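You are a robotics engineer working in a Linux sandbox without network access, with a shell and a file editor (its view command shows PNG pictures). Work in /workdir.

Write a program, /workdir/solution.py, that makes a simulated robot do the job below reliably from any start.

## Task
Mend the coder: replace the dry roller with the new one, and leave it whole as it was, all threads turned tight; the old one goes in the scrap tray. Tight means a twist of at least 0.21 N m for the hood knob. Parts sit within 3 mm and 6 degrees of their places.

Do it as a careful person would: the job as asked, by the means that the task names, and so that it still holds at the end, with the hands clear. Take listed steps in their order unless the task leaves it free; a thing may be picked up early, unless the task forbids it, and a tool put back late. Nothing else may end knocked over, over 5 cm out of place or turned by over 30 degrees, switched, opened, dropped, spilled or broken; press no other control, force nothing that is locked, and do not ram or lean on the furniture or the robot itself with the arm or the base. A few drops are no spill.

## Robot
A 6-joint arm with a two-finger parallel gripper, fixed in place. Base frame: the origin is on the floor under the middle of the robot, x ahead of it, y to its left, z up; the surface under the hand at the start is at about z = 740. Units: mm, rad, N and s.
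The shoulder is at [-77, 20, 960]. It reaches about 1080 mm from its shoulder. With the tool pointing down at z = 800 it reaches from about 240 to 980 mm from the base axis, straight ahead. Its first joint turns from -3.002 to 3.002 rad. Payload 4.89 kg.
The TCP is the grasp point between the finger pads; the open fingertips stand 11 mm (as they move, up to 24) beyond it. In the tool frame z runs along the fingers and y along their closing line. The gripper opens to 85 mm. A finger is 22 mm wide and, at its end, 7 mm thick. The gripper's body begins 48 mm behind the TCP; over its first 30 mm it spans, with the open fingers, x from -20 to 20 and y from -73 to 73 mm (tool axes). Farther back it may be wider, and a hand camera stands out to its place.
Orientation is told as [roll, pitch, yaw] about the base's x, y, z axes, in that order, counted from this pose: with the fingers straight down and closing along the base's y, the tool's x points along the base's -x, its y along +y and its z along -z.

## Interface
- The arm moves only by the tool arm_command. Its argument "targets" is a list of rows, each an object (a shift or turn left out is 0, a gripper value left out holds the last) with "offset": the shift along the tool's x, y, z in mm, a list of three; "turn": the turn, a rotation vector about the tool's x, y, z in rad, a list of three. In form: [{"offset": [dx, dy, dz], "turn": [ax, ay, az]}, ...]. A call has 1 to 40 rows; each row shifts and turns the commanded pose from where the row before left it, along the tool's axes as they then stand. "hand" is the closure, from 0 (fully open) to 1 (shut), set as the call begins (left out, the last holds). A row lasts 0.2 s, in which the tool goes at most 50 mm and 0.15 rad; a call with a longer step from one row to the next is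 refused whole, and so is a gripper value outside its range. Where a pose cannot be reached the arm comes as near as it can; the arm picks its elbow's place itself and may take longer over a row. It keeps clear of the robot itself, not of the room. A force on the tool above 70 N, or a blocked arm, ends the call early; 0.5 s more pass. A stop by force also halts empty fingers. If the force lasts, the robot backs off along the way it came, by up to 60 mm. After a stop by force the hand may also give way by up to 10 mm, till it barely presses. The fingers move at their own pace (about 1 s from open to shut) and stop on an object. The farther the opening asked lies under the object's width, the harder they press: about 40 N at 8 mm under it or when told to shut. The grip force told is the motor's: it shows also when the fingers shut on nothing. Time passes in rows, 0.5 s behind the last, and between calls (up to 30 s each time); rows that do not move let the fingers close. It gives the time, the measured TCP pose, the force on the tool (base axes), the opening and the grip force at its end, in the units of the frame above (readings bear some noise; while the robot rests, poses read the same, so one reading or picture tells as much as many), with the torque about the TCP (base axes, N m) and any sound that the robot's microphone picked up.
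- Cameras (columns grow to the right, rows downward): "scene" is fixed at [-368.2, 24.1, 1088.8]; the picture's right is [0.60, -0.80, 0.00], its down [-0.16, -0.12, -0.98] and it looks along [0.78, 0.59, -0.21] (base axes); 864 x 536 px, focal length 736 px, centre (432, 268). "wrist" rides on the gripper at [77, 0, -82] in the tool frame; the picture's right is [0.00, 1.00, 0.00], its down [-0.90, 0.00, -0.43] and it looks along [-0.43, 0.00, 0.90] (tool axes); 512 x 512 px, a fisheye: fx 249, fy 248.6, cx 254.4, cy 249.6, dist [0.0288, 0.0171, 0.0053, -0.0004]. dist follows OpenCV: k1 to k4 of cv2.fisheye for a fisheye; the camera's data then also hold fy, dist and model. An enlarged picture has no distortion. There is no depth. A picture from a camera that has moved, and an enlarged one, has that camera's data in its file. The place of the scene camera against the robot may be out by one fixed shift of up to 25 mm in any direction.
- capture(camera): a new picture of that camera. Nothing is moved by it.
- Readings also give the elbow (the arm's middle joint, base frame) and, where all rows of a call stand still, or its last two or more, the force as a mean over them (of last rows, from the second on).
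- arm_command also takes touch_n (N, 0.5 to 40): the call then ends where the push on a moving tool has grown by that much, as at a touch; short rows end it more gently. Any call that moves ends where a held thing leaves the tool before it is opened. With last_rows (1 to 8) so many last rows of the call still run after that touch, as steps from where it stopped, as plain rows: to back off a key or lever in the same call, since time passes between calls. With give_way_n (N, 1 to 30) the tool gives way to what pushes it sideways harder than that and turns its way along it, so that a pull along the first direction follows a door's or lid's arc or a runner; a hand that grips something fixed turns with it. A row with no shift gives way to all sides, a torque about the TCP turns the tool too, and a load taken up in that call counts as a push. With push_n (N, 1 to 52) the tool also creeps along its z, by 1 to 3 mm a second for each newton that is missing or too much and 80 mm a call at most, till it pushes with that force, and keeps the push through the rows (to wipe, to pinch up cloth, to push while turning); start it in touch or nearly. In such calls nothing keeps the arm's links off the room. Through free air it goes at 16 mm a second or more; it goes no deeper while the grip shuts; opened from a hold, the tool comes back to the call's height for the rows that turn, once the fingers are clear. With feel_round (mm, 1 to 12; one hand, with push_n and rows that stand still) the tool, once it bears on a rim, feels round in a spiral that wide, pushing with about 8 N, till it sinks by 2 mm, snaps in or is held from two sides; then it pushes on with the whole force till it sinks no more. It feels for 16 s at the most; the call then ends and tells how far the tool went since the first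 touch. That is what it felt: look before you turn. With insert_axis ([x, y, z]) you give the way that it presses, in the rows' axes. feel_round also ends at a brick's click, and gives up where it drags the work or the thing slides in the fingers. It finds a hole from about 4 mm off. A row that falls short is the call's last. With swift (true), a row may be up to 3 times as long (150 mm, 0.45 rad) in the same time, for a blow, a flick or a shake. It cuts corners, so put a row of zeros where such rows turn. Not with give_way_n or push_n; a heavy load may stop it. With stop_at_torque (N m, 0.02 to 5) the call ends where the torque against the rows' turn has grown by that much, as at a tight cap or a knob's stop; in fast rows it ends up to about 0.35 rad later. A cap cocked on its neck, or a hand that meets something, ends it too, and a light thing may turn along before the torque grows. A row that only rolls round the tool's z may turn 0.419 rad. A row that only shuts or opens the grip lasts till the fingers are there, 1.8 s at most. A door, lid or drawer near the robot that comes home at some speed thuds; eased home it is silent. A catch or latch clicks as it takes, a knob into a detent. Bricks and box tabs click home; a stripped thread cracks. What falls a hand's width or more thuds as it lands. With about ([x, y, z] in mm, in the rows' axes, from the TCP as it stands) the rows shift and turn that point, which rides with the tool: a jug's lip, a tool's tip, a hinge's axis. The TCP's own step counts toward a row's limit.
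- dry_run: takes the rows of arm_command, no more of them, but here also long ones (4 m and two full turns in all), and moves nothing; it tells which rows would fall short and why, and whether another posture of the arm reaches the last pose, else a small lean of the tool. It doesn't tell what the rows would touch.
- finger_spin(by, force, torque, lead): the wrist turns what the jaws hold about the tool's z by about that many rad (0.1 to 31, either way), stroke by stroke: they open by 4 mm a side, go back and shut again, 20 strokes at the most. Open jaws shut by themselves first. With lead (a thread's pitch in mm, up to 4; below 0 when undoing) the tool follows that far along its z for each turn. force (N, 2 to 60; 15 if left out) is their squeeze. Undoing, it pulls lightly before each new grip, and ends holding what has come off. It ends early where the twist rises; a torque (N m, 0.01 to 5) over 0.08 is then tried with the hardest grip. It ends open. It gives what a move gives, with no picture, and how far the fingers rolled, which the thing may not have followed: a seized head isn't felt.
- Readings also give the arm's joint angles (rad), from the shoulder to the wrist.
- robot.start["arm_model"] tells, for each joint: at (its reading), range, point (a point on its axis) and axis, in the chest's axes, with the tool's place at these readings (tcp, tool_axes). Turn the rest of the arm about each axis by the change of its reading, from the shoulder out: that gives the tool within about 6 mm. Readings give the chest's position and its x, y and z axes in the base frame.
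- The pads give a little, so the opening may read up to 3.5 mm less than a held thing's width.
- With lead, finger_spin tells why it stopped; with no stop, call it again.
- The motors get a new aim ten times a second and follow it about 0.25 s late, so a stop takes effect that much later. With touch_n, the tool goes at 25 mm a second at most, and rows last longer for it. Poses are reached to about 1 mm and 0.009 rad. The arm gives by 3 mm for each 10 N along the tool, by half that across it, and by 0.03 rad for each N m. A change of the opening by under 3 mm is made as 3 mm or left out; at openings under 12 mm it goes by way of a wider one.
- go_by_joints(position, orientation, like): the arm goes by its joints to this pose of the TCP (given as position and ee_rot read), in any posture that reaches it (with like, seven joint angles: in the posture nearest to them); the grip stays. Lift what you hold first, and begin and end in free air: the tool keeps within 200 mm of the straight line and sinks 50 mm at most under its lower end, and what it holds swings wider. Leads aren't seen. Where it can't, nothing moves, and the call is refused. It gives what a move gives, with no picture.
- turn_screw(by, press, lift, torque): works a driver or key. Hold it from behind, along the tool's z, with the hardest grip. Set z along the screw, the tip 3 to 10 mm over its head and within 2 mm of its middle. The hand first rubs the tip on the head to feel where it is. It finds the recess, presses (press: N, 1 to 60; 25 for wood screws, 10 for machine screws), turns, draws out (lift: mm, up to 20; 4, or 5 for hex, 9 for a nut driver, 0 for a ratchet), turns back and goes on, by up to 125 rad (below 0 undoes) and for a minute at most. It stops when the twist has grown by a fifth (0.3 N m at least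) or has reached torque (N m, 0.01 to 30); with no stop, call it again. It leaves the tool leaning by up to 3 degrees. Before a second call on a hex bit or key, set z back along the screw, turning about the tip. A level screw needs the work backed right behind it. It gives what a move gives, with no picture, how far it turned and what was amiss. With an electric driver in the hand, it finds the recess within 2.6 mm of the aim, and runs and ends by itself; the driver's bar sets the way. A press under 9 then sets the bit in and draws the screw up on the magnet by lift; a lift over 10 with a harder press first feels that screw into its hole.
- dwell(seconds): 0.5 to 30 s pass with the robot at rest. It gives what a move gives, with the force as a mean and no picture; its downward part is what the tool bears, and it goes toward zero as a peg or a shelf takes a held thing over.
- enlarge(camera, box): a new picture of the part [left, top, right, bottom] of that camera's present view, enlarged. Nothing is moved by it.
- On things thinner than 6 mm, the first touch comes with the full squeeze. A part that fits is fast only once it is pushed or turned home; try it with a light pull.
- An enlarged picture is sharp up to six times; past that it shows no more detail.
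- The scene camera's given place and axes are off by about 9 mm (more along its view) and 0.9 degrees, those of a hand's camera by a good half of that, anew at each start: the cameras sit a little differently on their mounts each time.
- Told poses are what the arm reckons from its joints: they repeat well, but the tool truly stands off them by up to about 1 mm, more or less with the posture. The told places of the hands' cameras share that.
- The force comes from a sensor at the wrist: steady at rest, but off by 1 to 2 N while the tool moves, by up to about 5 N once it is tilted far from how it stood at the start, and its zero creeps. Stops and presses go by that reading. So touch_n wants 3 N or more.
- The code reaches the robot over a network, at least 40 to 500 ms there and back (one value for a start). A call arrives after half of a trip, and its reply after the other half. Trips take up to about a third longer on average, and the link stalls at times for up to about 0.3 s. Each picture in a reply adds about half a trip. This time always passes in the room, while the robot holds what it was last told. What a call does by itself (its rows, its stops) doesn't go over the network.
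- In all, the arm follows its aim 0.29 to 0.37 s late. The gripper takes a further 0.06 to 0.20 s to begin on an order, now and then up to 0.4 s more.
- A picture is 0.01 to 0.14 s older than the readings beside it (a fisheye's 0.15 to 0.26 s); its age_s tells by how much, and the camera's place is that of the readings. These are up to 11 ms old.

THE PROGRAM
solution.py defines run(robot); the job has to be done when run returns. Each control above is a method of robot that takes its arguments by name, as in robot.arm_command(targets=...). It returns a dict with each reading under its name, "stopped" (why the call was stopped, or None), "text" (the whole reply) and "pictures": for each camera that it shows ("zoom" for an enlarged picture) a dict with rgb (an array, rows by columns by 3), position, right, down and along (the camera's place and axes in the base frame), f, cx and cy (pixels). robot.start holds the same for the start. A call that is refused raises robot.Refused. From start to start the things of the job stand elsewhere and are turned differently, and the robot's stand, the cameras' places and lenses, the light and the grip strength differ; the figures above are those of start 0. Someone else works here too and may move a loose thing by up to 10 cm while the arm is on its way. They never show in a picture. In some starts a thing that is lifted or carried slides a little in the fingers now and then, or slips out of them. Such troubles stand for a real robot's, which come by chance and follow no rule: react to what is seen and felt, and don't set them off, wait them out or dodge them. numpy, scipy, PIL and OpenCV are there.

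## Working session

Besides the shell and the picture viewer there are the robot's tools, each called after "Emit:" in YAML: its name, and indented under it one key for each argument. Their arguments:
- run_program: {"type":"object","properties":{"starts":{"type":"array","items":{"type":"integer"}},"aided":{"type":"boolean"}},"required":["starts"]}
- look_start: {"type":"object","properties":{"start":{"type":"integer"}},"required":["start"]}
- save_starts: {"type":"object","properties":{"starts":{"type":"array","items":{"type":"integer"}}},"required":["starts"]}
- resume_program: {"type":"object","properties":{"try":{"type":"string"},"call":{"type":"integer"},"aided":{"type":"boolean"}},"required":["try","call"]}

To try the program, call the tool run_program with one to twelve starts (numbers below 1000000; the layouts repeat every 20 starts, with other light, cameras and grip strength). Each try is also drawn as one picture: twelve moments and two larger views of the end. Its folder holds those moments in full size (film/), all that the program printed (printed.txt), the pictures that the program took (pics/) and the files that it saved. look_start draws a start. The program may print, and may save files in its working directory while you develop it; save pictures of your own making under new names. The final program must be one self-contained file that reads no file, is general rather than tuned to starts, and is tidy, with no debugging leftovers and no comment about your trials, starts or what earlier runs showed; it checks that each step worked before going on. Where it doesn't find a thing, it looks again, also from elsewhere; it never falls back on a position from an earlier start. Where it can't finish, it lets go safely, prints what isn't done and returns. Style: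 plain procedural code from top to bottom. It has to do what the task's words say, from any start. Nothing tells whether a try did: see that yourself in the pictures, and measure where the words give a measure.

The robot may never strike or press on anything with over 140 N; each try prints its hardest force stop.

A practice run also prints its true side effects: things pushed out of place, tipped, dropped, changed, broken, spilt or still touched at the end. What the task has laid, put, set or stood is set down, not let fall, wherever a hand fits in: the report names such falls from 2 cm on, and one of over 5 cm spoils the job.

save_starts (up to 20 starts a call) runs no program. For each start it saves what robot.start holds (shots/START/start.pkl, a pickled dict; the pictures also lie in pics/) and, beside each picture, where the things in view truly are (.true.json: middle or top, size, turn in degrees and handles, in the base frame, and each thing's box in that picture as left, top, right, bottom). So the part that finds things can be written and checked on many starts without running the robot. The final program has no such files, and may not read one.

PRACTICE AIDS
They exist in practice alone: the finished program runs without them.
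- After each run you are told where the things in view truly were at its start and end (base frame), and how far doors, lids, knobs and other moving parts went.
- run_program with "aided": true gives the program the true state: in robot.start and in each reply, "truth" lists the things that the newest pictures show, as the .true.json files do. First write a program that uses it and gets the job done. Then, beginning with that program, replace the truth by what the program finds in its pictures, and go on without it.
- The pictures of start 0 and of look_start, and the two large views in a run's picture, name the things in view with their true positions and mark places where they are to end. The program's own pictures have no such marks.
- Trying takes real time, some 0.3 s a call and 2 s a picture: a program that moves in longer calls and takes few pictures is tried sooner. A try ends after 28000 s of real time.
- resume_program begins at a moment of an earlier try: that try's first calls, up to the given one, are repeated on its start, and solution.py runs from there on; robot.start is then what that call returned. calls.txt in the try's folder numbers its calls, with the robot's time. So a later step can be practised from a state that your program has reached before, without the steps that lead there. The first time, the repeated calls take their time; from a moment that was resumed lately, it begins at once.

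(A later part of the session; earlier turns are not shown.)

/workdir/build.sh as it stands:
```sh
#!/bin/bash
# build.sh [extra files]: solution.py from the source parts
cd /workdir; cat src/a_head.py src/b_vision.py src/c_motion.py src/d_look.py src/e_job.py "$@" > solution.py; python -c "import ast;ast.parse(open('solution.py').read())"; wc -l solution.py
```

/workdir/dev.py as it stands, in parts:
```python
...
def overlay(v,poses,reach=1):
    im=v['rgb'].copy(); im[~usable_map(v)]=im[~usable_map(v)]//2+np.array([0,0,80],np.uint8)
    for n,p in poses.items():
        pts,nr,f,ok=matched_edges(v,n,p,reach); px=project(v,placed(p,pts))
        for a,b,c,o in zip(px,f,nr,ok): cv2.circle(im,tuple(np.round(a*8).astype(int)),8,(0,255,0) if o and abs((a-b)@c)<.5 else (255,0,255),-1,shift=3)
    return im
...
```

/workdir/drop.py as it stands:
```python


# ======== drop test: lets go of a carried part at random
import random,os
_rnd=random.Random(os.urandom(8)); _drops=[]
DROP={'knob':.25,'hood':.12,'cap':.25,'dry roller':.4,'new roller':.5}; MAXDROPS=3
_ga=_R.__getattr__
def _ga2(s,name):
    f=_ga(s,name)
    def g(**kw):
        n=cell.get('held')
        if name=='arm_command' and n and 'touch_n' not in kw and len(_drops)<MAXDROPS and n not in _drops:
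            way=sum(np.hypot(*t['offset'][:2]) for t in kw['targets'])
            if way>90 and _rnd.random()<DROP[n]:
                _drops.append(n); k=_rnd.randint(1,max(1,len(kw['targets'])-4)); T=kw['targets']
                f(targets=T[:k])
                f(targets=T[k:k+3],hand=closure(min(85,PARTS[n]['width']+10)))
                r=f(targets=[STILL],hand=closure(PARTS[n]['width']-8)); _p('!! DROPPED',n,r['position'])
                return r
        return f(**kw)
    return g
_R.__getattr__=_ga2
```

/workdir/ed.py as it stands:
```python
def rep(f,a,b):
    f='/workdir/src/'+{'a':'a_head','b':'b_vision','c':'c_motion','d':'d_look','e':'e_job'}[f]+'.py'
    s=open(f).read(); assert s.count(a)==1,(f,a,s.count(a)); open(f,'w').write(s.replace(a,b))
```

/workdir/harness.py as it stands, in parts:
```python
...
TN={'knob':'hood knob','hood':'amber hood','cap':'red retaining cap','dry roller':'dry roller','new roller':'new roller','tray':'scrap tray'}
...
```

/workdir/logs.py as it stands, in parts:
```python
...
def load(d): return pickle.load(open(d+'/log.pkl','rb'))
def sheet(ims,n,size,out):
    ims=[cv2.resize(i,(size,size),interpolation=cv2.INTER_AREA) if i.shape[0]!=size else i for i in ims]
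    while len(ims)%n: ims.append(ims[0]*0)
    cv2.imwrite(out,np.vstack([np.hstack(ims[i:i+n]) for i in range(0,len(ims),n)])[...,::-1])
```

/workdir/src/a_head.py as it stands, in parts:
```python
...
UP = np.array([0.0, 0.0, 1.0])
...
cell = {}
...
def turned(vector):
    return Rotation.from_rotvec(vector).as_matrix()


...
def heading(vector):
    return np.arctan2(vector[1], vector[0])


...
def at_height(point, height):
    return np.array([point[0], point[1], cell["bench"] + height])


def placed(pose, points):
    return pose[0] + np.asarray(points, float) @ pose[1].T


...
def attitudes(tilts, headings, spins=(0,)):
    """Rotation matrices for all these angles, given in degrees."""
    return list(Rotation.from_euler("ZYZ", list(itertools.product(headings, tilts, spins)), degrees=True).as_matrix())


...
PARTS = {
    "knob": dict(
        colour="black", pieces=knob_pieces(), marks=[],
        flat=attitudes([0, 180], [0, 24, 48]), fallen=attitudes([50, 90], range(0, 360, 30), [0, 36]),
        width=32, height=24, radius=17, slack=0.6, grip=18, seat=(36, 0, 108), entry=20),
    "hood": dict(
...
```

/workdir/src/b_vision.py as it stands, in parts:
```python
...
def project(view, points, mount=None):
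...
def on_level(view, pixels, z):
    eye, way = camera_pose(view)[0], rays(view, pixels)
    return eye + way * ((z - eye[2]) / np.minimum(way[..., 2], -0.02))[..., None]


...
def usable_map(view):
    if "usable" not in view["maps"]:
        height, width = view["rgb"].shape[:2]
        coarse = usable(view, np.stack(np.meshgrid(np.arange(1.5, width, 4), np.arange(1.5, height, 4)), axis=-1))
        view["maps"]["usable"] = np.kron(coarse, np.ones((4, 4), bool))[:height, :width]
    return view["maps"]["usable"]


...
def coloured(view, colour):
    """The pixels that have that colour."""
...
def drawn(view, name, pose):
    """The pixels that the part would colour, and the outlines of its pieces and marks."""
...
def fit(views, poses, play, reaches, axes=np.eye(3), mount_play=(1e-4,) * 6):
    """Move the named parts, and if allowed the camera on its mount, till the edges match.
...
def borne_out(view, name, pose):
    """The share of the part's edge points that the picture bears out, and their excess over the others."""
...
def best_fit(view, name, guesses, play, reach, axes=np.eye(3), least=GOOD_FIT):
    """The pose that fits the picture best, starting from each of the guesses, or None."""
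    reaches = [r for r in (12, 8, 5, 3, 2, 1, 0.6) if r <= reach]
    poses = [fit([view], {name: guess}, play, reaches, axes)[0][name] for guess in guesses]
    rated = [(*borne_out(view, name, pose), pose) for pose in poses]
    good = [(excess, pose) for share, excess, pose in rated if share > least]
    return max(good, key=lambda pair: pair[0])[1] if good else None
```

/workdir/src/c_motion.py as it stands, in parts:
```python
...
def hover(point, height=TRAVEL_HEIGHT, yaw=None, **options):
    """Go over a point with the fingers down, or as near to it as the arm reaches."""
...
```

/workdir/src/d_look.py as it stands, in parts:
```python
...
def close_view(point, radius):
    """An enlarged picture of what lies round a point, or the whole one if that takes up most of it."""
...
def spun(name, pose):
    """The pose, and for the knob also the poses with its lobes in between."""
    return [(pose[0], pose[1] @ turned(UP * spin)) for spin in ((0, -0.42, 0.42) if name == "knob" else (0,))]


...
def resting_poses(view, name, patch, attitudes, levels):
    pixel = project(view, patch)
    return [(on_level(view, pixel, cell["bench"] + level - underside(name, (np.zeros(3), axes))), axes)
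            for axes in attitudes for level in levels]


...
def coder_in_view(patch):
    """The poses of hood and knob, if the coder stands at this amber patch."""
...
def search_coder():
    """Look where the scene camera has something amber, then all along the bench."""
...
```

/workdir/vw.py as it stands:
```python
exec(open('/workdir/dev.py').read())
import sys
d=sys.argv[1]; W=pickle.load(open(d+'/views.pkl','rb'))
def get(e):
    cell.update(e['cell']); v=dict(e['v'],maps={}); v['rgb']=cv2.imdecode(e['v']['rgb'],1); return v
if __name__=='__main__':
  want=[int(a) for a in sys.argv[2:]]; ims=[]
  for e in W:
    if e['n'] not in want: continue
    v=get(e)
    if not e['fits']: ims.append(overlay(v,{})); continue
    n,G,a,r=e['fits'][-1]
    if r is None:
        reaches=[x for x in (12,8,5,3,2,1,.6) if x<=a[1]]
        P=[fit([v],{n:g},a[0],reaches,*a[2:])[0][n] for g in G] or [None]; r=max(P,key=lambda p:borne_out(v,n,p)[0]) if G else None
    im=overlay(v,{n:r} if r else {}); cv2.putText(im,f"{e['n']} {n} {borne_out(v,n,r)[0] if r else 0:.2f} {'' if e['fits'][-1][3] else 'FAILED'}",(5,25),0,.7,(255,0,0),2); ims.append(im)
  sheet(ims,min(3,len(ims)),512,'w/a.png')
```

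View /workdir/w/a.png

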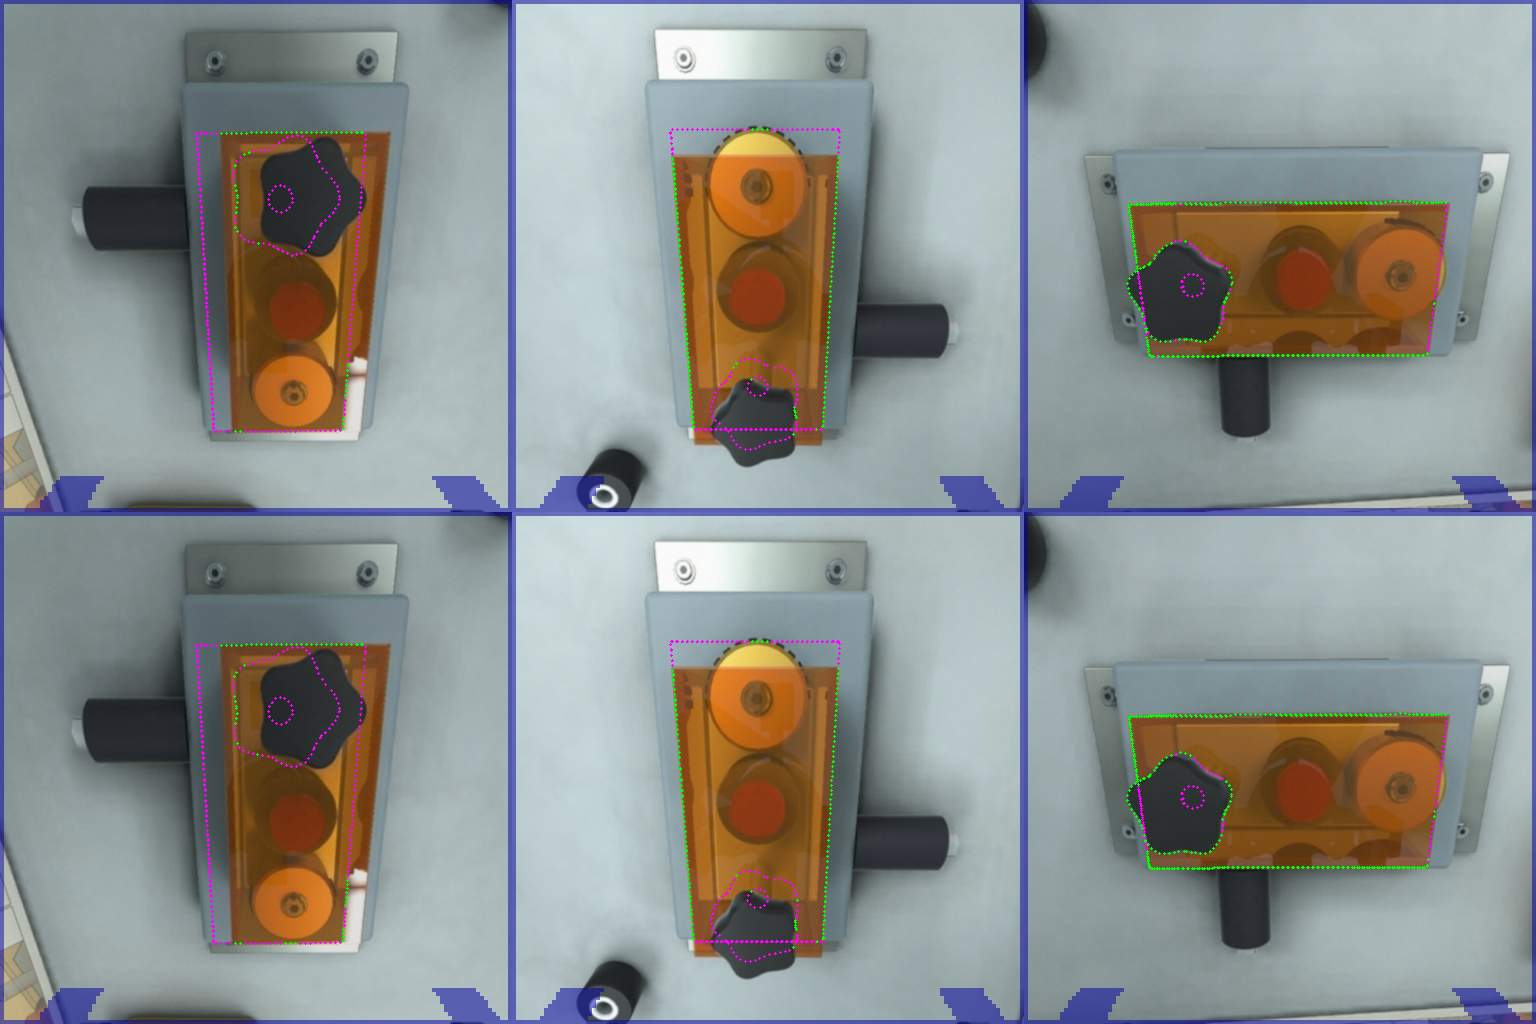

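```bash
cd /workdir && python - <<'EOF'
from ed import rep
rep('b','''"black": lambda: -(red + green + blue) / 3,''','''"black": lambda: -np.max([red, green, blue], axis=0),''')
rep('d','''def coder_in_view(patch):
    """The poses of hood and knob, if the coder stands at this amber patch."""
    view = close_view(patch, 130)
''','''def coder_in_view(view, patch):
    """The poses of hood and knob, if the coder stands at this amber patch."""
''')
rep('d','''poses = coder_in_view(patch)''','''poses = coder_in_view(close_view(patch, 130), patch)''')
rep('d','''    poses, views = search_coder(), []
    yaw = heading(poses["hood"][1][:, 0])
    for side in (np.pi, 0, np.pi / 2):
        hover(poses["hood"][0] + turned(UP * (yaw + side)) @ [40, 0, 0], yaw=yaw + side)
        views.append(close_view(poses["hood"][0] + 30 * UP, 80))
    for touched in (False, True):
''','''    cell["mount"] = np.zeros(6)
    (middle, axes), views = search_coder()["hood"], []
    for yaw in heading(axes[:, 0]) + np.array([np.pi, 0, np.pi / 2]):
        hover(middle + turned(UP * yaw) @ [40, 0, 0], yaw=yaw)
        views.append(close_view(middle + 30 * UP, 85))
    near, far = coder_in_view(views[0], middle), coder_in_view(views[1], middle)
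    if not near or not far:
        raise RuntimeError("the coder is not made out from close by")
    poses = {name: (at_height((near[name][0] + far[name][0]) / 2, PARTS[name]["seat"][2]), near[name][1]) for name in near}
    cell["mount"][:3] = (poses["hood"][0] - near["hood"][0]) @ views[0]["axes"]
    for touched in (False, True):
''')
rep('d','''(12, 8, 5, 3, 2, 1, 0.6),
                                   mount_play''','''(5, 3, 3, 2, 1, 1, 0.6),
                                   mount_play''')
rep('d','''            cell["mount"] = np.zeros(6)
            raise''','''            raise''')
EOF
cat > t12.py <<'EOF'
import sys,glob; sys.argv=['','runs/019_start6']
exec(open('vw.py').read().split("if __name__")[0]); exec(open('src/c_motion.py').read()); exec(open('src/d_look.py').read())
for d in sorted(glob.glob('runs/019_*')):
    W=pickle.load(open(d+'/views.pkl','rb'))
    W=[e for e in W if e['v'].get('model')!='fisheye'][:4]
    views=[get(e) for e in W[1:4]]; cell['mount']=np.zeros(6); cell['bench']=740.
    middle=W[0]['fits'][0][3][0]; t=time.time()
    near, far = coder_in_view(views[0], middle), coder_in_view(views[1], middle)
    if not near or not far: print(d,'FAIL',bool(near),bool(far)); continue
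    poses = {name: (at_height((near[name][0] + far[name][0]) / 2, PARTS[name]["seat"][2]), near[name][1]) for name in near}
    cell["mount"][:3] = (poses["hood"][0] - near["hood"][0]) @ views[0]["axes"]
    for k in range(2):
        poses = {name: (at_height(pose[0], PARTS[name]["seat"][2]), turned(UP * heading(pose[1][:, 0]))) for name, pose in poses.items()}
        poses, cell["mount"] = fit(views, poses, (5, 5, 1e-4, 1e-4, 1e-4, 0.1), (5,3,3,2,1,1,.6), mount_play=(6, 6, 6, 0.012, 0.012, 0.012))
    tr={t['name']:t for t in W[0]['truth']}
    print(d[-7:],cell['mount'][:3].round(1),np.degrees(cell['mount'][3:]).round(1),[(p[0][:2]-tr[TN[n]]['centre'][:2],[float(round(borne_out(v,n,p)[0],2)) for v in views]) for n,p in poses.items()],round(np.degrees(heading(poses['hood'][1][:,0]))-tr['amber hood']['yaw'],1),round(time.time()-t,1))
EOF
python t12.py
```

```text
runs/019_start0 FAIL False True
_start1 [ 0.8 -2.8 -2.3] [-0.6 -0.5 -0.3] [(array([-0.28, -1.11]), [0.92, 0.88, 0.78]), (array([ 0.29, -0.8 ]), [1.0, 0.8, 0.88])] -0.0 2.5
start11 [ 2.5 -0.1 -6. ] [0.3 0.2 0.1] [(array([0.4 , 0.12]), [0.95, 0.89, 0.84]), (array([0.89, 0.37]), [1.0, 0.85, 0.82])] -0.1 2.5
start13 [1.9 0.8 3.1] [-0.   0.2  0. ] [(array([-1.06, -0.36]), [0.96, 0.89, 0.77]), (array([-0.53, -0.99]), [1.0, 0.74, 0.87])] -0.1 2.4
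start14 [ 2.4  1.5 -3.4] [-0.8 -0.1 -0.1] [(array([-0.11,  0.49]), [0.95, 0.88, 0.72]), (array([-0.11,  0.16]), [1.0, 0.8, 0.87])] 0.0 2.3
_start2 [-4.1  0.4 -1. ] [ 0.  -0.1 -0.1] [(array([-0.25, -0.78]), [0.96, 0.88, 0.67]), (array([ 0.  , -1.08]), [1.0, 0.81, 0.83])] 0.4 2.4
_start3 [ 3.  -2.2 -5.7] [-0.9 -0.5 -0.2] [(array([ 0.39, -0.32]), [0.95, 0.88, 0.8]), (array([ 0.41, -0.53]), [1.0, 0.82, 0.83])] 0.1 1.8
_start4 [ 0.9 -2.8  2. ] [ 0.1 -0.1 -0. ] [(array([0.66, 0.05]), [0.95, 0.77, 0.79]), (array([ 0.72, -0.15]), [1.0, 0.84, 0.85])] -0.2 1.3
_start5 [-4.2 -0.7 -5. ] [-0.1  0.1  0.1] [(array([ 0.09, -0.19]), [0.94, 0.85, 0.81]), (array([ 0.16, -0.39]), [1.0, 0.85, 0.87])] -0.2 1.3
runs/019_start6 FAIL False True
_start8 [-3.7  3.4  1.3] [-0.3 -0.1 -0.1] [(array([1.08, 0.58]), [0.94, 0.89, 0.69]), (array([1.25, 0.25]), [1.0, 0.73, 0.86])] -0.4 1.5
_start9 [ 2.9 -4.2  8.7] [ 0.3 -0.1 -0.1] [(array([ 0.14, -0.83]), [0.95, 0.82, 0.64]), (array([ 0.41, -0.99]), [1.0, 0.84, 0.84])] 0.5 1.3
```

```bash
cd /workdir && cat > t13.py <<'EOF'
import sys,glob; sys.argv=['','runs/019_start6']
exec(open('vw.py').read().split("if __name__")[0]); exec(open('src/c_motion.py').read()); exec(open('src/d_look.py').read())
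ims=[]
for d in ('runs/019_start0','runs/019_start6'):
    W=pickle.load(open(d+'/views.pkl','rb'))
    W=[e for e in W if e['v'].get('model')!='fisheye'][:4]
    views=[get(e) for e in W[1:4]]; cell['mount']=np.zeros(6); cell['bench']=740.
    patch=W[0]['fits'][0][3][0]; view=views[0]
    guesses = [(at_height(patch, PARTS["hood"]["seat"][2]) + shift * axes[:, 0], axes) for axes in attitudes([0], range(0, 180, 20)) for shift in (-18, 0, 18)]
    P=[fit([view],{'hood':g},(10, 10, 10, 0.002, 0.002, 0.3),(12,8,5,3,2,1,.6))[0]['hood'] for g in guesses]
    R=[borne_out(view,'hood',p) for p in P]
    for i in np.argsort([-r[1] for r in R])[:5]: print(R[i],P[i][0],np.degrees(heading(P[i][1][:,0])))
    hood=P[np.argmax([r[1] for r in R])]
    for axes in [hood[1], hood[1] @ turned(UP * np.pi)]:
        middle = placed((hood[0], axes), np.subtract(PARTS["knob"]["seat"], PARTS["hood"]["seat"]))
        K=[fit([view],{'knob':g},(4, 4, 4, 0.002, 0.002, 0.3),(5,3,2,1,.6))[0]['knob'] for g in spun('knob',(middle,axes))]
        print(middle,[(k[0],borne_out(view,'knob',k)) for k in K])
        ims.append(overlay(view,{'hood':hood,'knob':K[0]}))
sheet(ims,2,512,'w/a.png')
EOF
python t13.py
```

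```text
(np.float64(0.6897506925207756), np.int64(25)) [377.4  615.74 806.34] -0.4692108269064871
(np.float64(0.6303797468354431), np.int64(-43)) [396.67 615.58 806.33] -0.4783785471590831
(np.float64(0.564327485380117), np.int64(-105)) [362.06 615.86 806.31] -0.4433718874579082
(np.float64(0.16279069767441862), np.int64(-455)) [379.81 642.92 802.2 ] 89.54452004101303
(np.float64(0.10357142857142858), np.int64(-473)) [372.6  594.91 800.57] 77.683467209493
[413.4  615.44 848.34] [(array([412.5 , 613.86, 849.06]), (np.float64(0.18666666666666668), np.int64(-108))), (array([413.  , 616.5 , 848.57]), (np.float64(0.2), np.int64(-105))), (array([413.04, 614.6 , 849.11]), (np.float64(0.2191780821917808), np.int64(-98)))]
[341.4  616.03 848.34] [(array([342.59, 617.09, 847.75]), (0.0, -inf)), (array([341.  , 614.57, 849.39]), (0.0, -inf)), (array([340.62, 617.87, 848.54]), (0.0, -inf))]
(np.float64(0.3903133903133903), np.int64(-291)) [712.15 319.24 808.17] 135.23510243701017
(np.float64(0.3302180685358255), np.int64(-324)) [705.89 322.55 796.27] 135.0751751404757
(np.float64(0.15789473684210525), np.int64(-464)) [720.27 332.16 809.43] 45.59716378382618
(np.float64(0.14144736842105263), np.int64(-479)) [724.55 326.38 805.06] 45.4765143685866
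(np.float64(0.17579250720461095), np.int64(-511)) [707.74 315.94 807.37] 124.66261100907208
[686.59 344.59 850.17] [(array([686.59, 342.8 , 851.77]), (0.0, -inf)), (array([688.95, 343.97, 848.79]), (0.0, -inf)), (array([686.2 , 343.5 , 847.26]), (0.0, -inf))]
[737.71 293.89 850.17] [(array([737.32, 290.73, 849.74]), (np.float64(0.17333333333333334), np.int64(-111))), (array([737.11, 295.76, 850.44]), (np.float64(0.16666666666666666), np.int64(-108))), (array([735.05, 293.55, 849.95]), (np.float64(0.1527777777777778), np.int64(-111)))]
```

View /workdir/w/a.png

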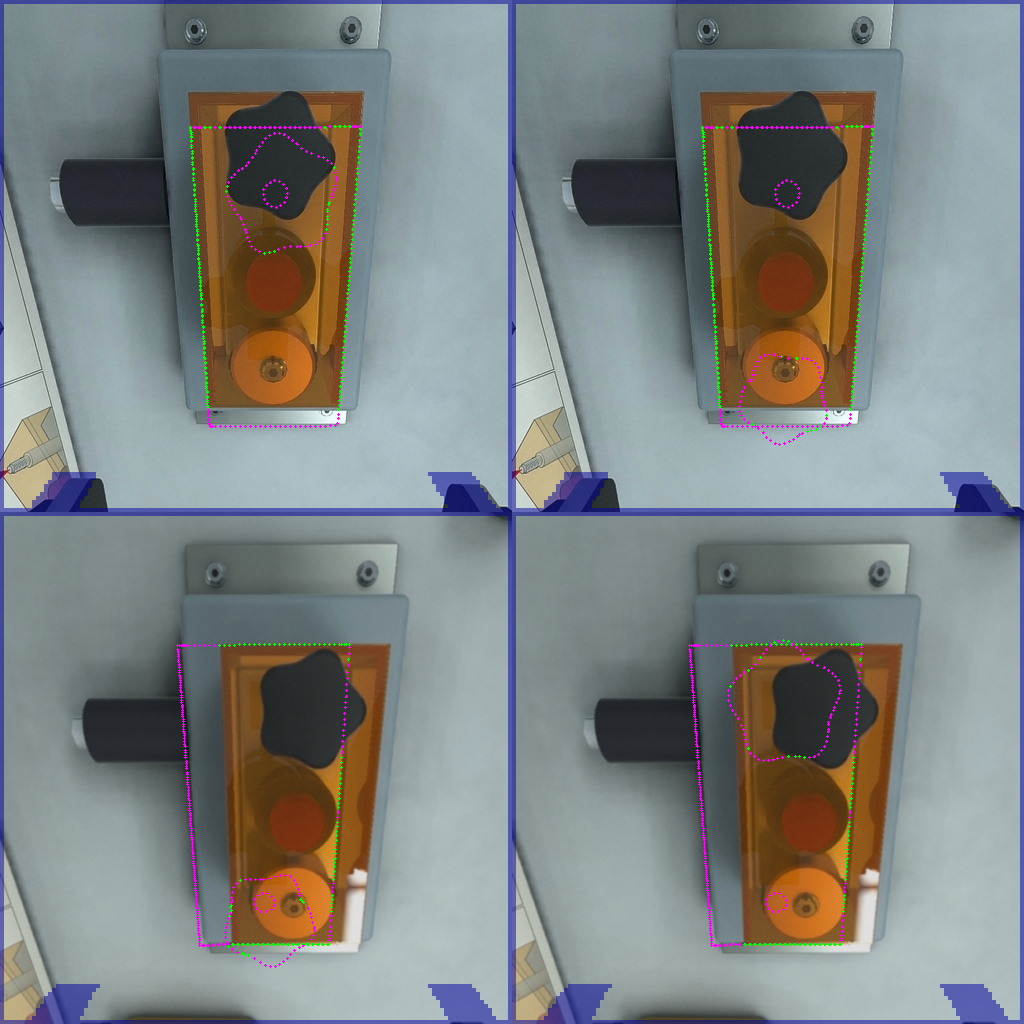

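```bash
cd /workdir && python - <<'EOF'
from ed import rep
rep('b','''def edge_points(view, name, pose):''','''def likeliest(view, name, guesses, reach, count):
    """So many of the guesses as cover the part's colour best, each once it is shifted by up to reach."""
    merit = np.where(coloured(view, PARTS[name]["colour"]), 1.0, -0.6 * usable_map(view))[2::4, 2::4].astype(np.float32)
    rated = []
    for middle, axes in guesses:
        margin = 1 + int(reach * view["f"] / np.linalg.norm(middle - view["position"]) / 4)
        shape = drawn(view, name, (middle, axes))[0][2::4, 2::4].astype(np.float32)
        _, score, _, corner = cv2.minMaxLoc(cv2.matchTemplate(np.pad(merit, margin), shape, cv2.TM_CCORR))
        rated.append((score, (on_level(view, project(view, middle) + 4 * (np.array(corner) - margin), middle[2]), axes)))
    return [pose for _, pose in sorted(rated, key=lambda pair: -pair[0])[:count]]


def edge_points(view, name, pose):''')
rep('d','''    guesses = [(at_height(patch, PARTS["hood"]["seat"][2]) + shift * axes[:, 0], axes)
               for axes in attitudes([0], range(0, 180, 20)) for shift in (-18, 0, 18)]
    hood = best_fit(view, "hood", guesses, (10, 10, 10, 0.002, 0.002, 0.3), 12)
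''','''    guesses = [(at_height(patch, PARTS["hood"]["seat"][2]), axes) for axes in attitudes([0], range(0, 360, 10))]
    hood = best_fit(view, "hood", likeliest(view, "hood", guesses, 35, 6), (10, 10, 10, 0.002, 0.002, 0.3), 8)
''')
EOF
python t12.py
```

```text
_start0 [-1.9  1.3  1.2] [-0.3 -0.8 -0.4] [(array([0.39, 0.28]), [0.94, 0.88, 0.67]), (array([ 0.62, -0.07]), [1.0, 0.72, 0.87])] -0.4 1.2
_start1 [ 0.8 -2.8 -2.3] [-0.6 -0.5 -0.3] [(array([-0.28, -1.12]), [0.92, 0.88, 0.78]), (array([ 0.3, -0.8]), [1.0, 0.8, 0.87])] -0.0 1.2
start11 [ 2.5 -0.1 -6. ] [0.3 0.2 0.1] [(array([0.39, 0.13]), [0.95, 0.89, 0.84]), (array([0.89, 0.37]), [1.0, 0.85, 0.82])] -0.1 1.1
start13 [2.  0.8 3.1] [-0.   0.2  0. ] [(array([-1.06, -0.36]), [0.96, 0.89, 0.78]), (array([-0.53, -1.  ]), [1.0, 0.75, 0.87])] -0.1 1.1
start14 [ 2.4  1.5 -3.4] [-0.8 -0.1 -0.1] [(array([-0.11,  0.49]), [0.95, 0.88, 0.73]), (array([-0.11,  0.16]), [1.0, 0.79, 0.87])] 0.0 1.0
_start2 [-4.2  0.4 -1. ] [ 0.  -0.1 -0.1] [(array([-0.25, -0.79]), [0.96, 0.88, 0.67]), (array([ 0.01, -1.08]), [1.0, 0.81, 0.83])] 0.4 0.9
_start3 [ 2.9 -2.2 -5.7] [-0.9 -0.5 -0.2] [(array([ 0.39, -0.33]), [0.95, 0.87, 0.8]), (array([ 0.41, -0.53]), [1.0, 0.82, 0.83])] 0.1 0.9
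_start4 [ 0.9 -2.8  2. ] [ 0.1 -0.1 -0. ] [(array([0.66, 0.05]), [0.95, 0.77, 0.78]), (array([ 0.72, -0.14]), [1.0, 0.84, 0.87])] -0.2 0.9
_start5 [-4.2 -0.7 -5. ] [-0.1  0.1  0.1] [(array([ 0.09, -0.18]), [0.94, 0.85, 0.81]), (array([ 0.15, -0.39]), [1.0, 0.85, 0.86])] -0.2 0.9
_start6 [-3.8 -5.  -2. ] [ 0.3 -0.3 -0.2] [(array([0.53, 0.25]), [0.94, 0.84, 0.84]), (array([ 1.16, -0.25]), [1.0, 0.78, 0.82])] 0.4 0.9
_start8 [-3.7  3.4  1.3] [-0.3 -0.1 -0.1] [(array([1.08, 0.58]), [0.94, 0.89, 0.69]), (array([1.25, 0.26]), [1.0, 0.73, 0.85])] -0.4 1.2
_start9 [ 2.9 -4.1  8.8] [ 0.3 -0.1 -0.1] [(array([ 0.14, -0.82]), [0.95, 0.82, 0.64]), (array([ 0.41, -0.98]), [1.0, 0.84, 0.84])] 0.5 1.1
```

```bash
cd /workdir && python - <<'EOF'
from ed import rep
rep('d','''        guesses = resting_poses(views[-1], name, spot, part["flat"], [0])
        found = best_fit(views[-1], name, guesses, (8, 8, 0.2, 0.002, 0.002, 0.3), 4 + part["radius"] / 7)
''','''        guesses = likeliest(views[-1], name, resting_poses(views[-1], name, spot, part["flat"], [0]), 25, 6)
        found = best_fit(views[-1], name, guesses, (8, 8, 0.2, 0.002, 0.002, 0.3), 4 + part["radius"] / 7)
''')
rep('d','''        guesses = resting_poses(view, name, spot, part["flat"] + part["fallen"], levels)
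''','''        guesses = likeliest(view, name, resting_poses(view, name, spot, part["flat"] + part["fallen"], levels), 25, 24)
''')
EOF
./build.sh harness.py drop.py; rm -rf runs/019_*/pics runs/019_*/film
```

```text
1153 solution.py
```

Emit:
run_program:
  starts: [0,1,2,3,4,5,6,8,9,11,13,14]
  aided: true

```text
start 0: the program ran to its end; ended at 785 s after 267 calls; force stops 0; side effects: none; picture: runs/020_start0/film.png
truly, at the start (base frame, mm): new roller middle [535.0, 526.0, 756.0], turned 106.0 degrees; amber hood middle [384.0, 620.0, 806.0], turned 0.0 degrees; hood knob middle [420.0, 620.0, 848.0], turned 0.0 degrees; scrap tray top [65.0, 576.0, 744.0], turned 38.0 degrees; scrap tray middle [65.0, 576.0, 755.0], turned 38.0 degrees
truly, at the end (base frame, mm): amber hood middle [385.0, 620.0, 806.0], turned 0.0 degrees; hood knob middle [420.0, 620.0, 848.0], turned -67.0 degrees; dry roller middle [67.0, 575.0, 760.0], turned 128.0 degrees; scrap tray top [65.0, 576.0, 744.0], turned 38.0 degrees; leaflet middle [410.0, 856.0, 873.0], turned 2.0 degrees; scrap tray middle [65.0, 576.0, 755.0], turned 38.0 degrees
The coder is mended.

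start 1: the program ran to its end; ended at 476 s after 202 calls; force stops 0; side effects: none; picture: runs/020_start1/film.png
truly, at the start (base frame, mm): new roller middle [591.0, 330.0, 756.0], turned 138.0 degrees; amber hood middle [675.0, 344.0, 806.0], turned -45.0 degrees; hood knob middle [700.0, 318.0, 848.0], turned -45.0 degrees; scrap tray top [450.0, 385.0, 744.0], turned -21.0 degrees; scrap tray middle [450.0, 385.0, 755.0], turned -21.0 degrees
truly, at the end (base frame, mm): new roller middle [591.0, 330.0, 756.0], turned 138.0 degrees; amber hood middle [755.0, 120.0, 770.0], turned 45.0 degrees; red retaining cap middle [677.0, 176.0, 747.0], turned -179.0 degrees; hood knob middle [597.0, 221.0, 752.0], turned -28.0 degrees; dry roller middle [444.0, 387.0, 760.0], turned -107.0 degrees; scrap tray top [444.0, 388.0, 744.0], turned -23.0 degrees; scrap tray middle [444.0, 388.0, 755.0], turned -23.0 degrees; type set carton middle [665.0, 827.0, 760.0], turned -41.0 degrees; leaflet middle [865.0, 470.0, 873.0], turned -51.0 degrees; coder log book middle [488.0, 898.0, 748.0], turned -51.0 degrees
Trying again: the cap slipped out of the fingers.
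solution.py:646: UserWarning: Gimbal lock detected. Setting third angle to zero since it is not possible to uniquely determine all angles.
  found = best_fit(views[-1], name, guesses, (8, 8, 0.2, 0.002, 0.002, 0.3), 4 + part["radius"] / 7)
Trying again: the dry roller slipped out of the fingers.
Trying again: the arm stopped short (None).
Trying again: the arm stopped short (None).
Trying again: the arm stopped short (None).
Trying again: the arm stopped short (None).
Trying again: the arm stopped short (None).
Trying again: the arm stopped short (None).
Trying again: the arm stopped short (None).
Trying again: the arm stopped short (None).
Trying again: the arm stopped short (None).
Trying again: the arm stopped short (None).
Trying again: the arm stopped short (None).
Trying again: the arm stopped short (None).
Trying again: the arm stopped short (None).
Trying again: the arm stopped short (None).
Trying again: the arm stopped short (None).
The hand may not be clear: the arm stopped short (None).
Not done: put the dry roller into the scrap tray; put the new roller on; press the cap on; put the hood on; screw the knob tight.

start 2: the program ran to its end; ended at 1125 s after 561 calls; force stops 0; side effects: none; picture: runs/020_start2/film.png
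truly, at the start (base frame, mm): new roller middle [564.0, -298.0, 756.0], turned -174.0 degrees; amber hood middle [720.0, -284.0, 806.0], turned -90.0 degrees; hood knob middle [720.0, -320.0, 848.0], turned -90.0 degrees; scrap tray top [797.0, 7.0, 744.0], turned -112.0 degrees
truly, at the end (base frame, mm): new roller middle [720.0, -278.0, 798.0], turned 93.0 degrees; amber hood middle [622.0, -495.0, 768.0], turned -180.0 degrees; red retaining cap middle [720.0, -278.0, 822.0], turned -76.0 degrees; hood knob middle [554.0, -162.0, 752.0], turned -164.0 degrees; dry roller middle [796.0, 7.0, 760.0], turned -23.0 degrees; scrap tray top [797.0, 7.0, 744.0], turned -112.0 degrees; leaflet middle [952.0, -348.0, 873.0], turned -107.0 degrees
Trying again: the knob slipped out of the fingers.
solution.py:646: UserWarning: Gimbal lock detected. Setting third angle to zero since it is not possible to uniquely determine all angles.
  found = best_fit(views[-1], name, guesses, (8, 8, 0.2, 0.002, 0.002, 0.3), 4 + part["radius"] / 7)
Trying again: the new roller slipped out of the fingers.
Trying again: the hood slipped out of the fingers.
Trying again: the hood needs a new grip.
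Trying again: the hood is no longer where it was.
Trying again: the hood does not go onto its seat.
Trying again: the hood does not go onto its seat.
Trying again: the hood does not go onto its seat.
Trying again: the hood does not go onto its seat.
Trying again: the hood does not go onto its seat.
Not done: put the hood on; screw the knob tight.

start 3: the program ran to its end; ended at 893 s after 393 calls; force stops 0; side effects: none; picture: runs/020_start3/film.png
truly, at the start (base frame, mm): new roller middle [576.0, -418.0, 756.0], turned 55.0 degrees; amber hood middle [670.0, -334.0, 806.0], turned -90.0 degrees; hood knob middle [670.0, -370.0, 848.0], turned -90.0 degrees; scrap tray top [515.0, -85.0, 744.0], turned -78.0 degrees; scrap tray middle [515.0, -85.0, 755.0], turned -78.0 degrees
truly, at the end (base frame, mm): amber hood middle [669.0, -335.0, 806.0], turned -90.0 degrees; hood knob middle [670.0, -370.0, 848.0], turned -137.0 degrees; dry roller middle [514.0, -87.0, 760.0], turned 12.0 degrees; scrap tray top [515.0, -85.0, 744.0], turned -78.0 degrees; leaflet middle [911.0, -330.0, 873.0], turned -87.0 degrees; scrap tray middle [515.0, -85.0, 755.0], turned -78.0 degrees
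Trying again: the new roller slipped out of the fingers.
Trying again: the cap slipped out of the fingers.
Trying again: the cap needs a new grip.
Trying again: the cap needs a new grip.
Trying again: the hood slipped out of the fingers.
The coder is mended.

start 4: the program ran to its end; ended at 907 s after 444 calls; force stops 0; side effects: none; picture: runs/020_start4/film.png
truly, at the start (base frame, mm): new roller middle [505.0, 512.0, 756.0], turned -119.0 degrees; amber hood middle [484.0, 620.0, 806.0], turned 0.0 degrees; hood knob middle [520.0, 620.0, 848.0], turned 0.0 degrees; dry roller middle [478.0, 620.0, 798.0], turned 0.0 degrees; scrap tray top [214.0, 711.0, 744.0], turned 20.0 degrees
truly, at the end (base frame, mm): new roller middle [478.0, 620.0, 798.0], turned 119.0 degrees; amber hood middle [696.0, 518.0, 770.0], turned 90.0 degrees; red retaining cap middle [490.0, 480.0, 747.0], turned -86.0 degrees; hood knob middle [384.0, 477.0, 752.0], turned -29.0 degrees; dry roller middle [215.0, 709.0, 760.0], turned 111.0 degrees; scrap tray top [214.0, 711.0, 744.0], turned 20.0 degrees; leaflet middle [551.0, 844.0, 873.0], turned 1.0 degrees; scrap tray middle [214.0, 711.0, 755.0], turned 20.0 degrees
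Trying again: the cap slipped out of the fingers.
Trying again: the new roller slipped out of the fingers.
Trying again: the cap needs a new grip.
Trying again: the cap needs a new grip.
Trying again: the cap slipped out of the fingers.
solution.py:646: UserWarning: Gimbal lock detected. Setting third angle to zero since it is not possible to uniquely determine all angles.
  found = best_fit(views[-1], name, guesses, (8, 8, 0.2, 0.002, 0.002, 0.3), 4 + part["radius"] / 7)
Trying again: the cap is no longer where it was.
Trying again: the cap needs a new grip.
Trying again: the cap needs a new grip.
Trying again: the cap does not go onto its seat.
Trying again: the cap does not go onto its seat.
Not done: press the cap on; put the hood on; screw the knob tight.

start 5: the program ran to its end; ended at 389 s after 166 calls; force stops 0; side effects: none; picture: runs/020_start5/film.png
truly, at the start (base frame, mm): new roller middle [349.0, 403.0, 756.0], turned -111.0 degrees; amber hood middle [334.0, 620.0, 806.0], turned 0.0 degrees; hood knob middle [370.0, 620.0, 848.0], turned 0.0 degrees; scrap tray top [58.0, 589.0, 744.0], turned -18.0 degrees
truly, at the end (base frame, mm): new roller middle [349.0, 403.0, 756.0], turned -111.0 degrees; amber hood middle [384.0, 601.0, 821.0], turned 100.0 degrees; red retaining cap middle [328.0, 620.0, 822.0], turned 0.0 degrees; hood knob middle [233.0, 473.0, 752.0], turned -44.0 degrees; dry roller middle [328.0, 620.0, 798.0], turned 0.0 degrees; scrap tray top [58.0, 589.0, 744.0], turned -18.0 degrees; leaflet middle [374.0, 861.0, 873.0], turned 5.0 degrees; scrap tray middle [58.0, 589.0, 755.0], turned -18.0 degrees
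Trying again: the hood slipped out of the fingers.
Trying again: the hood is no longer where it was.
Trying again: the hood is no longer where it was.
Trying again: the hood is no longer where it was.
Trying again: the hood is no longer where it was.
Trying again: the hood is no longer where it was.
Trying again: the hood is no longer where it was.
Trying again: the hood is no longer where it was.
Not done: lift the hood off; pull the cap off; put the dry roller into the scrap tray; put the new roller on; press the cap on; put the hood on; screw the knob tight.

start 6: the program ran to its end; ended at 720 s after 676 calls; force stops 0; side effects: dry roller was dropped, not set down; picture: runs/020_start6/film.png
truly, at the start (base frame, mm): new roller middle [732.0, 143.0, 756.0], turned -15.0 degrees; amber hood middle [710.0, 308.0, 806.0], turned -45.0 degrees; hood knob middle [735.0, 283.0, 848.0], turned -45.0 degrees; scrap tray top [594.0, 521.0, 744.0], turned -46.0 degrees; scrap tray middle [594.0, 521.0, 755.0], turned -46.0 degrees
truly, at the end (base frame, mm): new roller middle [732.0, 143.0, 756.0], turned -15.0 degrees; amber hood middle [484.0, 382.0, 770.0], turned 45.0 degrees; red retaining cap middle [666.0, 155.0, 747.0], turned -4.0 degrees; hood knob middle [597.0, 228.0, 752.0], turned -90.0 degrees; dry roller middle [802.0, 427.0, 758.0], turned -163.0 degrees; scrap tray top [589.0, 527.0, 744.0], turned -48.0 degrees
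Trying again: the cap slipped out of the fingers.
solution.py:646: UserWarning: Gimbal lock detected. Setting third angle to zero since it is not possible to uniquely determine all angles.
  found = best_fit(views[-1], name, guesses, (8, 8, 0.2, 0.002, 0.002, 0.3), 4 + part["radius"] / 7)
Trying again: the dry roller slipped out of the fingers.
Trying again: the dry roller is nowhere to be seen.
Trying again: the dry roller is nowhere to be seen.
Trying again: the dry roller is nowhere to be seen.
Trying again: the dry roller is nowhere to be seen.
Trying again: the dry roller is nowhere to be seen.
Trying again: the dry roller is nowhere to be seen.
Trying again: the dry roller is nowhere to be seen.
Not done: put the dry roller into the scrap tray; put the new roller on; press the cap on; put the hood on; screw the knob tight.

start 8: the program ran to its end; ended at 1295 s after 599 calls; force stops 0; side effects: none; picture: runs/020_start8/film.png
truly, at the start (base frame, mm): new roller middle [520.0, 580.0, 756.0], turned -174.0 degrees; amber hood middle [384.0, 720.0, 806.0], turned 0.0 degrees; hood knob middle [420.0, 720.0, 848.0], turned 0.0 degrees; scrap tray top [163.0, 553.0, 744.0], turned 8.0 degrees; scrap tray middle [163.0, 553.0, 755.0], turned 8.0 degrees
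truly, at the end (base frame, mm): 
Trying again: the hood slipped out of the fingers.
Trying again: the new roller slipped out of the fingers.
Trying again: the cap slipped out of the fingers.
Trying again: the cap does not go onto its seat.
Trying again: the cap does not go onto its seat.
Trying again: the cap does not go onto its seat.
Trying again: the cap does not go onto its seat.
Trying again: the cap does not go onto its seat.
Trying again: the cap does not go onto its seat.
Trying again: the cap does not go onto its seat.
Not done: press the cap on; put the hood on; screw the knob tight.

start 9: the program ran to its end; ended at 758 s after 307 calls; force stops 0; side effects: none; picture: runs/020_start9/film.png
truly, at the start (base frame, mm): new roller middle [688.0, -481.0, 756.0], turned 0.0 degrees; amber hood middle [720.0, -284.0, 806.0], turned -90.0 degrees; hood knob middle [720.0, -320.0, 848.0], turned -90.0 degrees; scrap tray top [681.0, -17.0, 744.0], turned -66.0 degrees
truly, at the end (base frame, mm): amber hood middle [720.0, -285.0, 806.0], turned -90.0 degrees; hood knob middle [720.0, -320.0, 848.0], turned -81.0 degrees; dry roller middle [679.0, -18.0, 760.0], turned 24.0 degrees; scrap tray top [681.0, -17.0, 744.0], turned -66.0 degrees; leaflet middle [946.0, -254.0, 873.0], turned -74.0 degrees; scrap tray middle [681.0, -17.0, 755.0], turned -66.0 degrees
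Trying again: the new roller slipped out of the fingers.
Trying again: the hood is no longer where it was.
The coder is mended.

start 11: the program ran to its end; ended at 534 s after 276 calls; force stops 0; side effects: none; picture: runs/020_start11/film.png
truly, at the start (base frame, mm): new roller middle [551.0, 101.0, 756.0], turned -109.0 degrees; amber hood middle [710.0, 238.0, 806.0], turned -45.0 degrees; hood knob middle [735.0, 212.0, 848.0], turned -45.0 degrees; scrap tray top [477.0, 264.0, 744.0], turned -85.0 degrees; scrap tray middle [477.0, 264.0, 755.0], turned -85.0 degrees
truly, at the end (base frame, mm): new roller middle [706.0, 242.0, 798.0], turned 137.0 degrees; amber hood middle [792.0, 14.0, 770.0], turned 45.0 degrees; red retaining cap middle [608.0, 149.0, 751.0], turned 44.0 degrees; hood knob middle [1072.0, -50.0, 756.0], turned 164.0 degrees; dry roller middle [475.0, 264.0, 760.0], turned 6.0 degrees; scrap tray top [477.0, 264.0, 744.0], turned -85.0 degrees; leaflet middle [920.0, 333.0, 873.0], turned -51.0 degrees
Trying again: the knob slipped out of the fingers.
solution.py:646: UserWarning: Gimbal lock detected. Setting third angle to zero since it is not possible to uniquely determine all angles.
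  found = best_fit(views[-1], name, guesses, (8, 8, 0.2, 0.002, 0.002, 0.3), 4 + part["radius"] / 7)
Trying again: the cap slipped out of the fingers.
Trying again: the new roller is no longer where it was.
Trying again: the new roller slipped out of the fingers.
Trying again: the cap needs a new grip.
Trying again: the arm stopped short (None).
Trying again: the arm stopped short (None).
Trying again: the arm stopped short (None).
Trying again: the arm stopped short (None).
Trying again: the arm stopped short (None).
Trying again: the arm stopped short (None).
Trying again: the arm stopped short (None).
Trying again: the arm stopped short (None).
Trying again: the arm stopped short (None).
Trying again: the arm stopped short (None).
Trying again: the arm stopped short (None).
Trying again: the arm stopped short (None).
Trying again: the arm stopped short (None).
Trying again: the arm stopped short (None).
Trying again: the arm stopped short (None).
The hand may not be clear: the arm stopped short (None).
Not done: press the cap on; put the hood on; screw the knob tight.

start 13: the program ran to its end; ended at 659 s after 350 calls; force stops 0; side effects: none; picture: runs/020_start13/film.png
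truly, at the start (base frame, mm): new roller middle [786.0, 89.0, 756.0], turned -51.0 degrees; amber hood middle [675.0, 273.0, 806.0], turned -45.0 degrees; hood knob middle [700.0, 248.0, 848.0], turned -45.0 degrees; dry roller middle [670.0, 277.0, 798.0], turned -45.0 degrees; scrap tray top [462.0, 382.0, 744.0], turned -42.0 degrees
truly, at the end (base frame, mm): new roller middle [671.0, 278.0, 798.0], turned 114.0 degrees; amber hood middle [675.0, 273.0, 806.0], turned -45.0 degrees; hood knob middle [562.0, 188.0, 756.0], turned 45.0 degrees; dry roller middle [461.0, 381.0, 760.0], turned 48.0 degrees; scrap tray top [462.0, 382.0, 744.0], turned -42.0 degrees; leaflet middle [897.0, 464.0, 873.0], turned -45.0 degrees; scrap tray middle [462.0, 382.0, 755.0], turned -42.0 degrees
Trying again: the knob slipped out of the fingers.
solution.py:646: UserWarning: Gimbal lock detected. Setting third angle to zero since it is not possible to uniquely determine all angles.
  found = best_fit(views[-1], name, guesses, (8, 8, 0.2, 0.002, 0.002, 0.3), 4 + part["radius"] / 7)
solution.py:652: UserWarning: Gimbal lock detected. Setting third angle to zero since it is not possible to uniquely determine all angles.
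  found = best_fit(view, name, guesses, (8, 8, 8, 0.3, 0.3, 0.3), 4 + part["radius"] / 7)
Trying again: the knob needs a new grip.
Trying again: the knob is no longer where it was.
Trying again: the knob is no longer where it was.
Trying again: the knob is no longer where it was.
Trying again: the knob is no longer where it was.
Trying again: the knob is no longer where it was.
Trying again: the knob is no longer where it was.
Not done: screw the knob tight.

start 14: the program ran to its end; ended at 632 s after 276 calls; force stops 0; side effects: none; picture: runs/020_start14/film.png
truly, at the start (base frame, mm): new roller middle [682.0, -596.0, 756.0], turned -3.0 degrees; amber hood middle [670.0, -434.0, 806.0], turned -90.0 degrees; hood knob middle [670.0, -470.0, 848.0], turned -90.0 degrees; scrap tray top [513.0, -249.0, 744.0], turned -86.0 degrees
truly, at the end (base frame, mm): new roller middle [746.0, -393.0, 758.0], turned 148.0 degrees; amber hood middle [551.0, -628.0, 770.0], turned 0.0 degrees; red retaining cap middle [549.0, -530.0, 747.0], turned -120.0 degrees; hood knob middle [531.0, -436.0, 752.0], turned -30.0 degrees; dry roller middle [510.0, -248.0, 760.0], turned -164.0 degrees; scrap tray top [512.0, -248.0, 744.0], turned -85.0 degrees; leaflet middle [903.0, -546.0, 873.0], turned -83.0 degrees; scrap tray middle [512.0, -248.0, 755.0], turned -85.0 degrees; type set carton middle [1005.0, -85.0, 760.0], turned -86.0 degrees
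Trying again: the dry roller slipped out of the fingers.
Trying again: the new roller slipped out of the fingers.
Trying again: the hand touched something on its way to the new roller.
Trying again: the hand touched something on its way to the new roller.
Trying again: the hand touched something on its way to the new roller.
Trying again: the hand touched something on its way to the new roller.
Trying again: the hand touched something on its way to the new roller.
Trying again: the hand touched something on its way to the new roller.
Trying again: the hand touched something on its way to the new roller.
Not done: put the new roller on; press the cap on; put the hood on; screw the knob tight.
```

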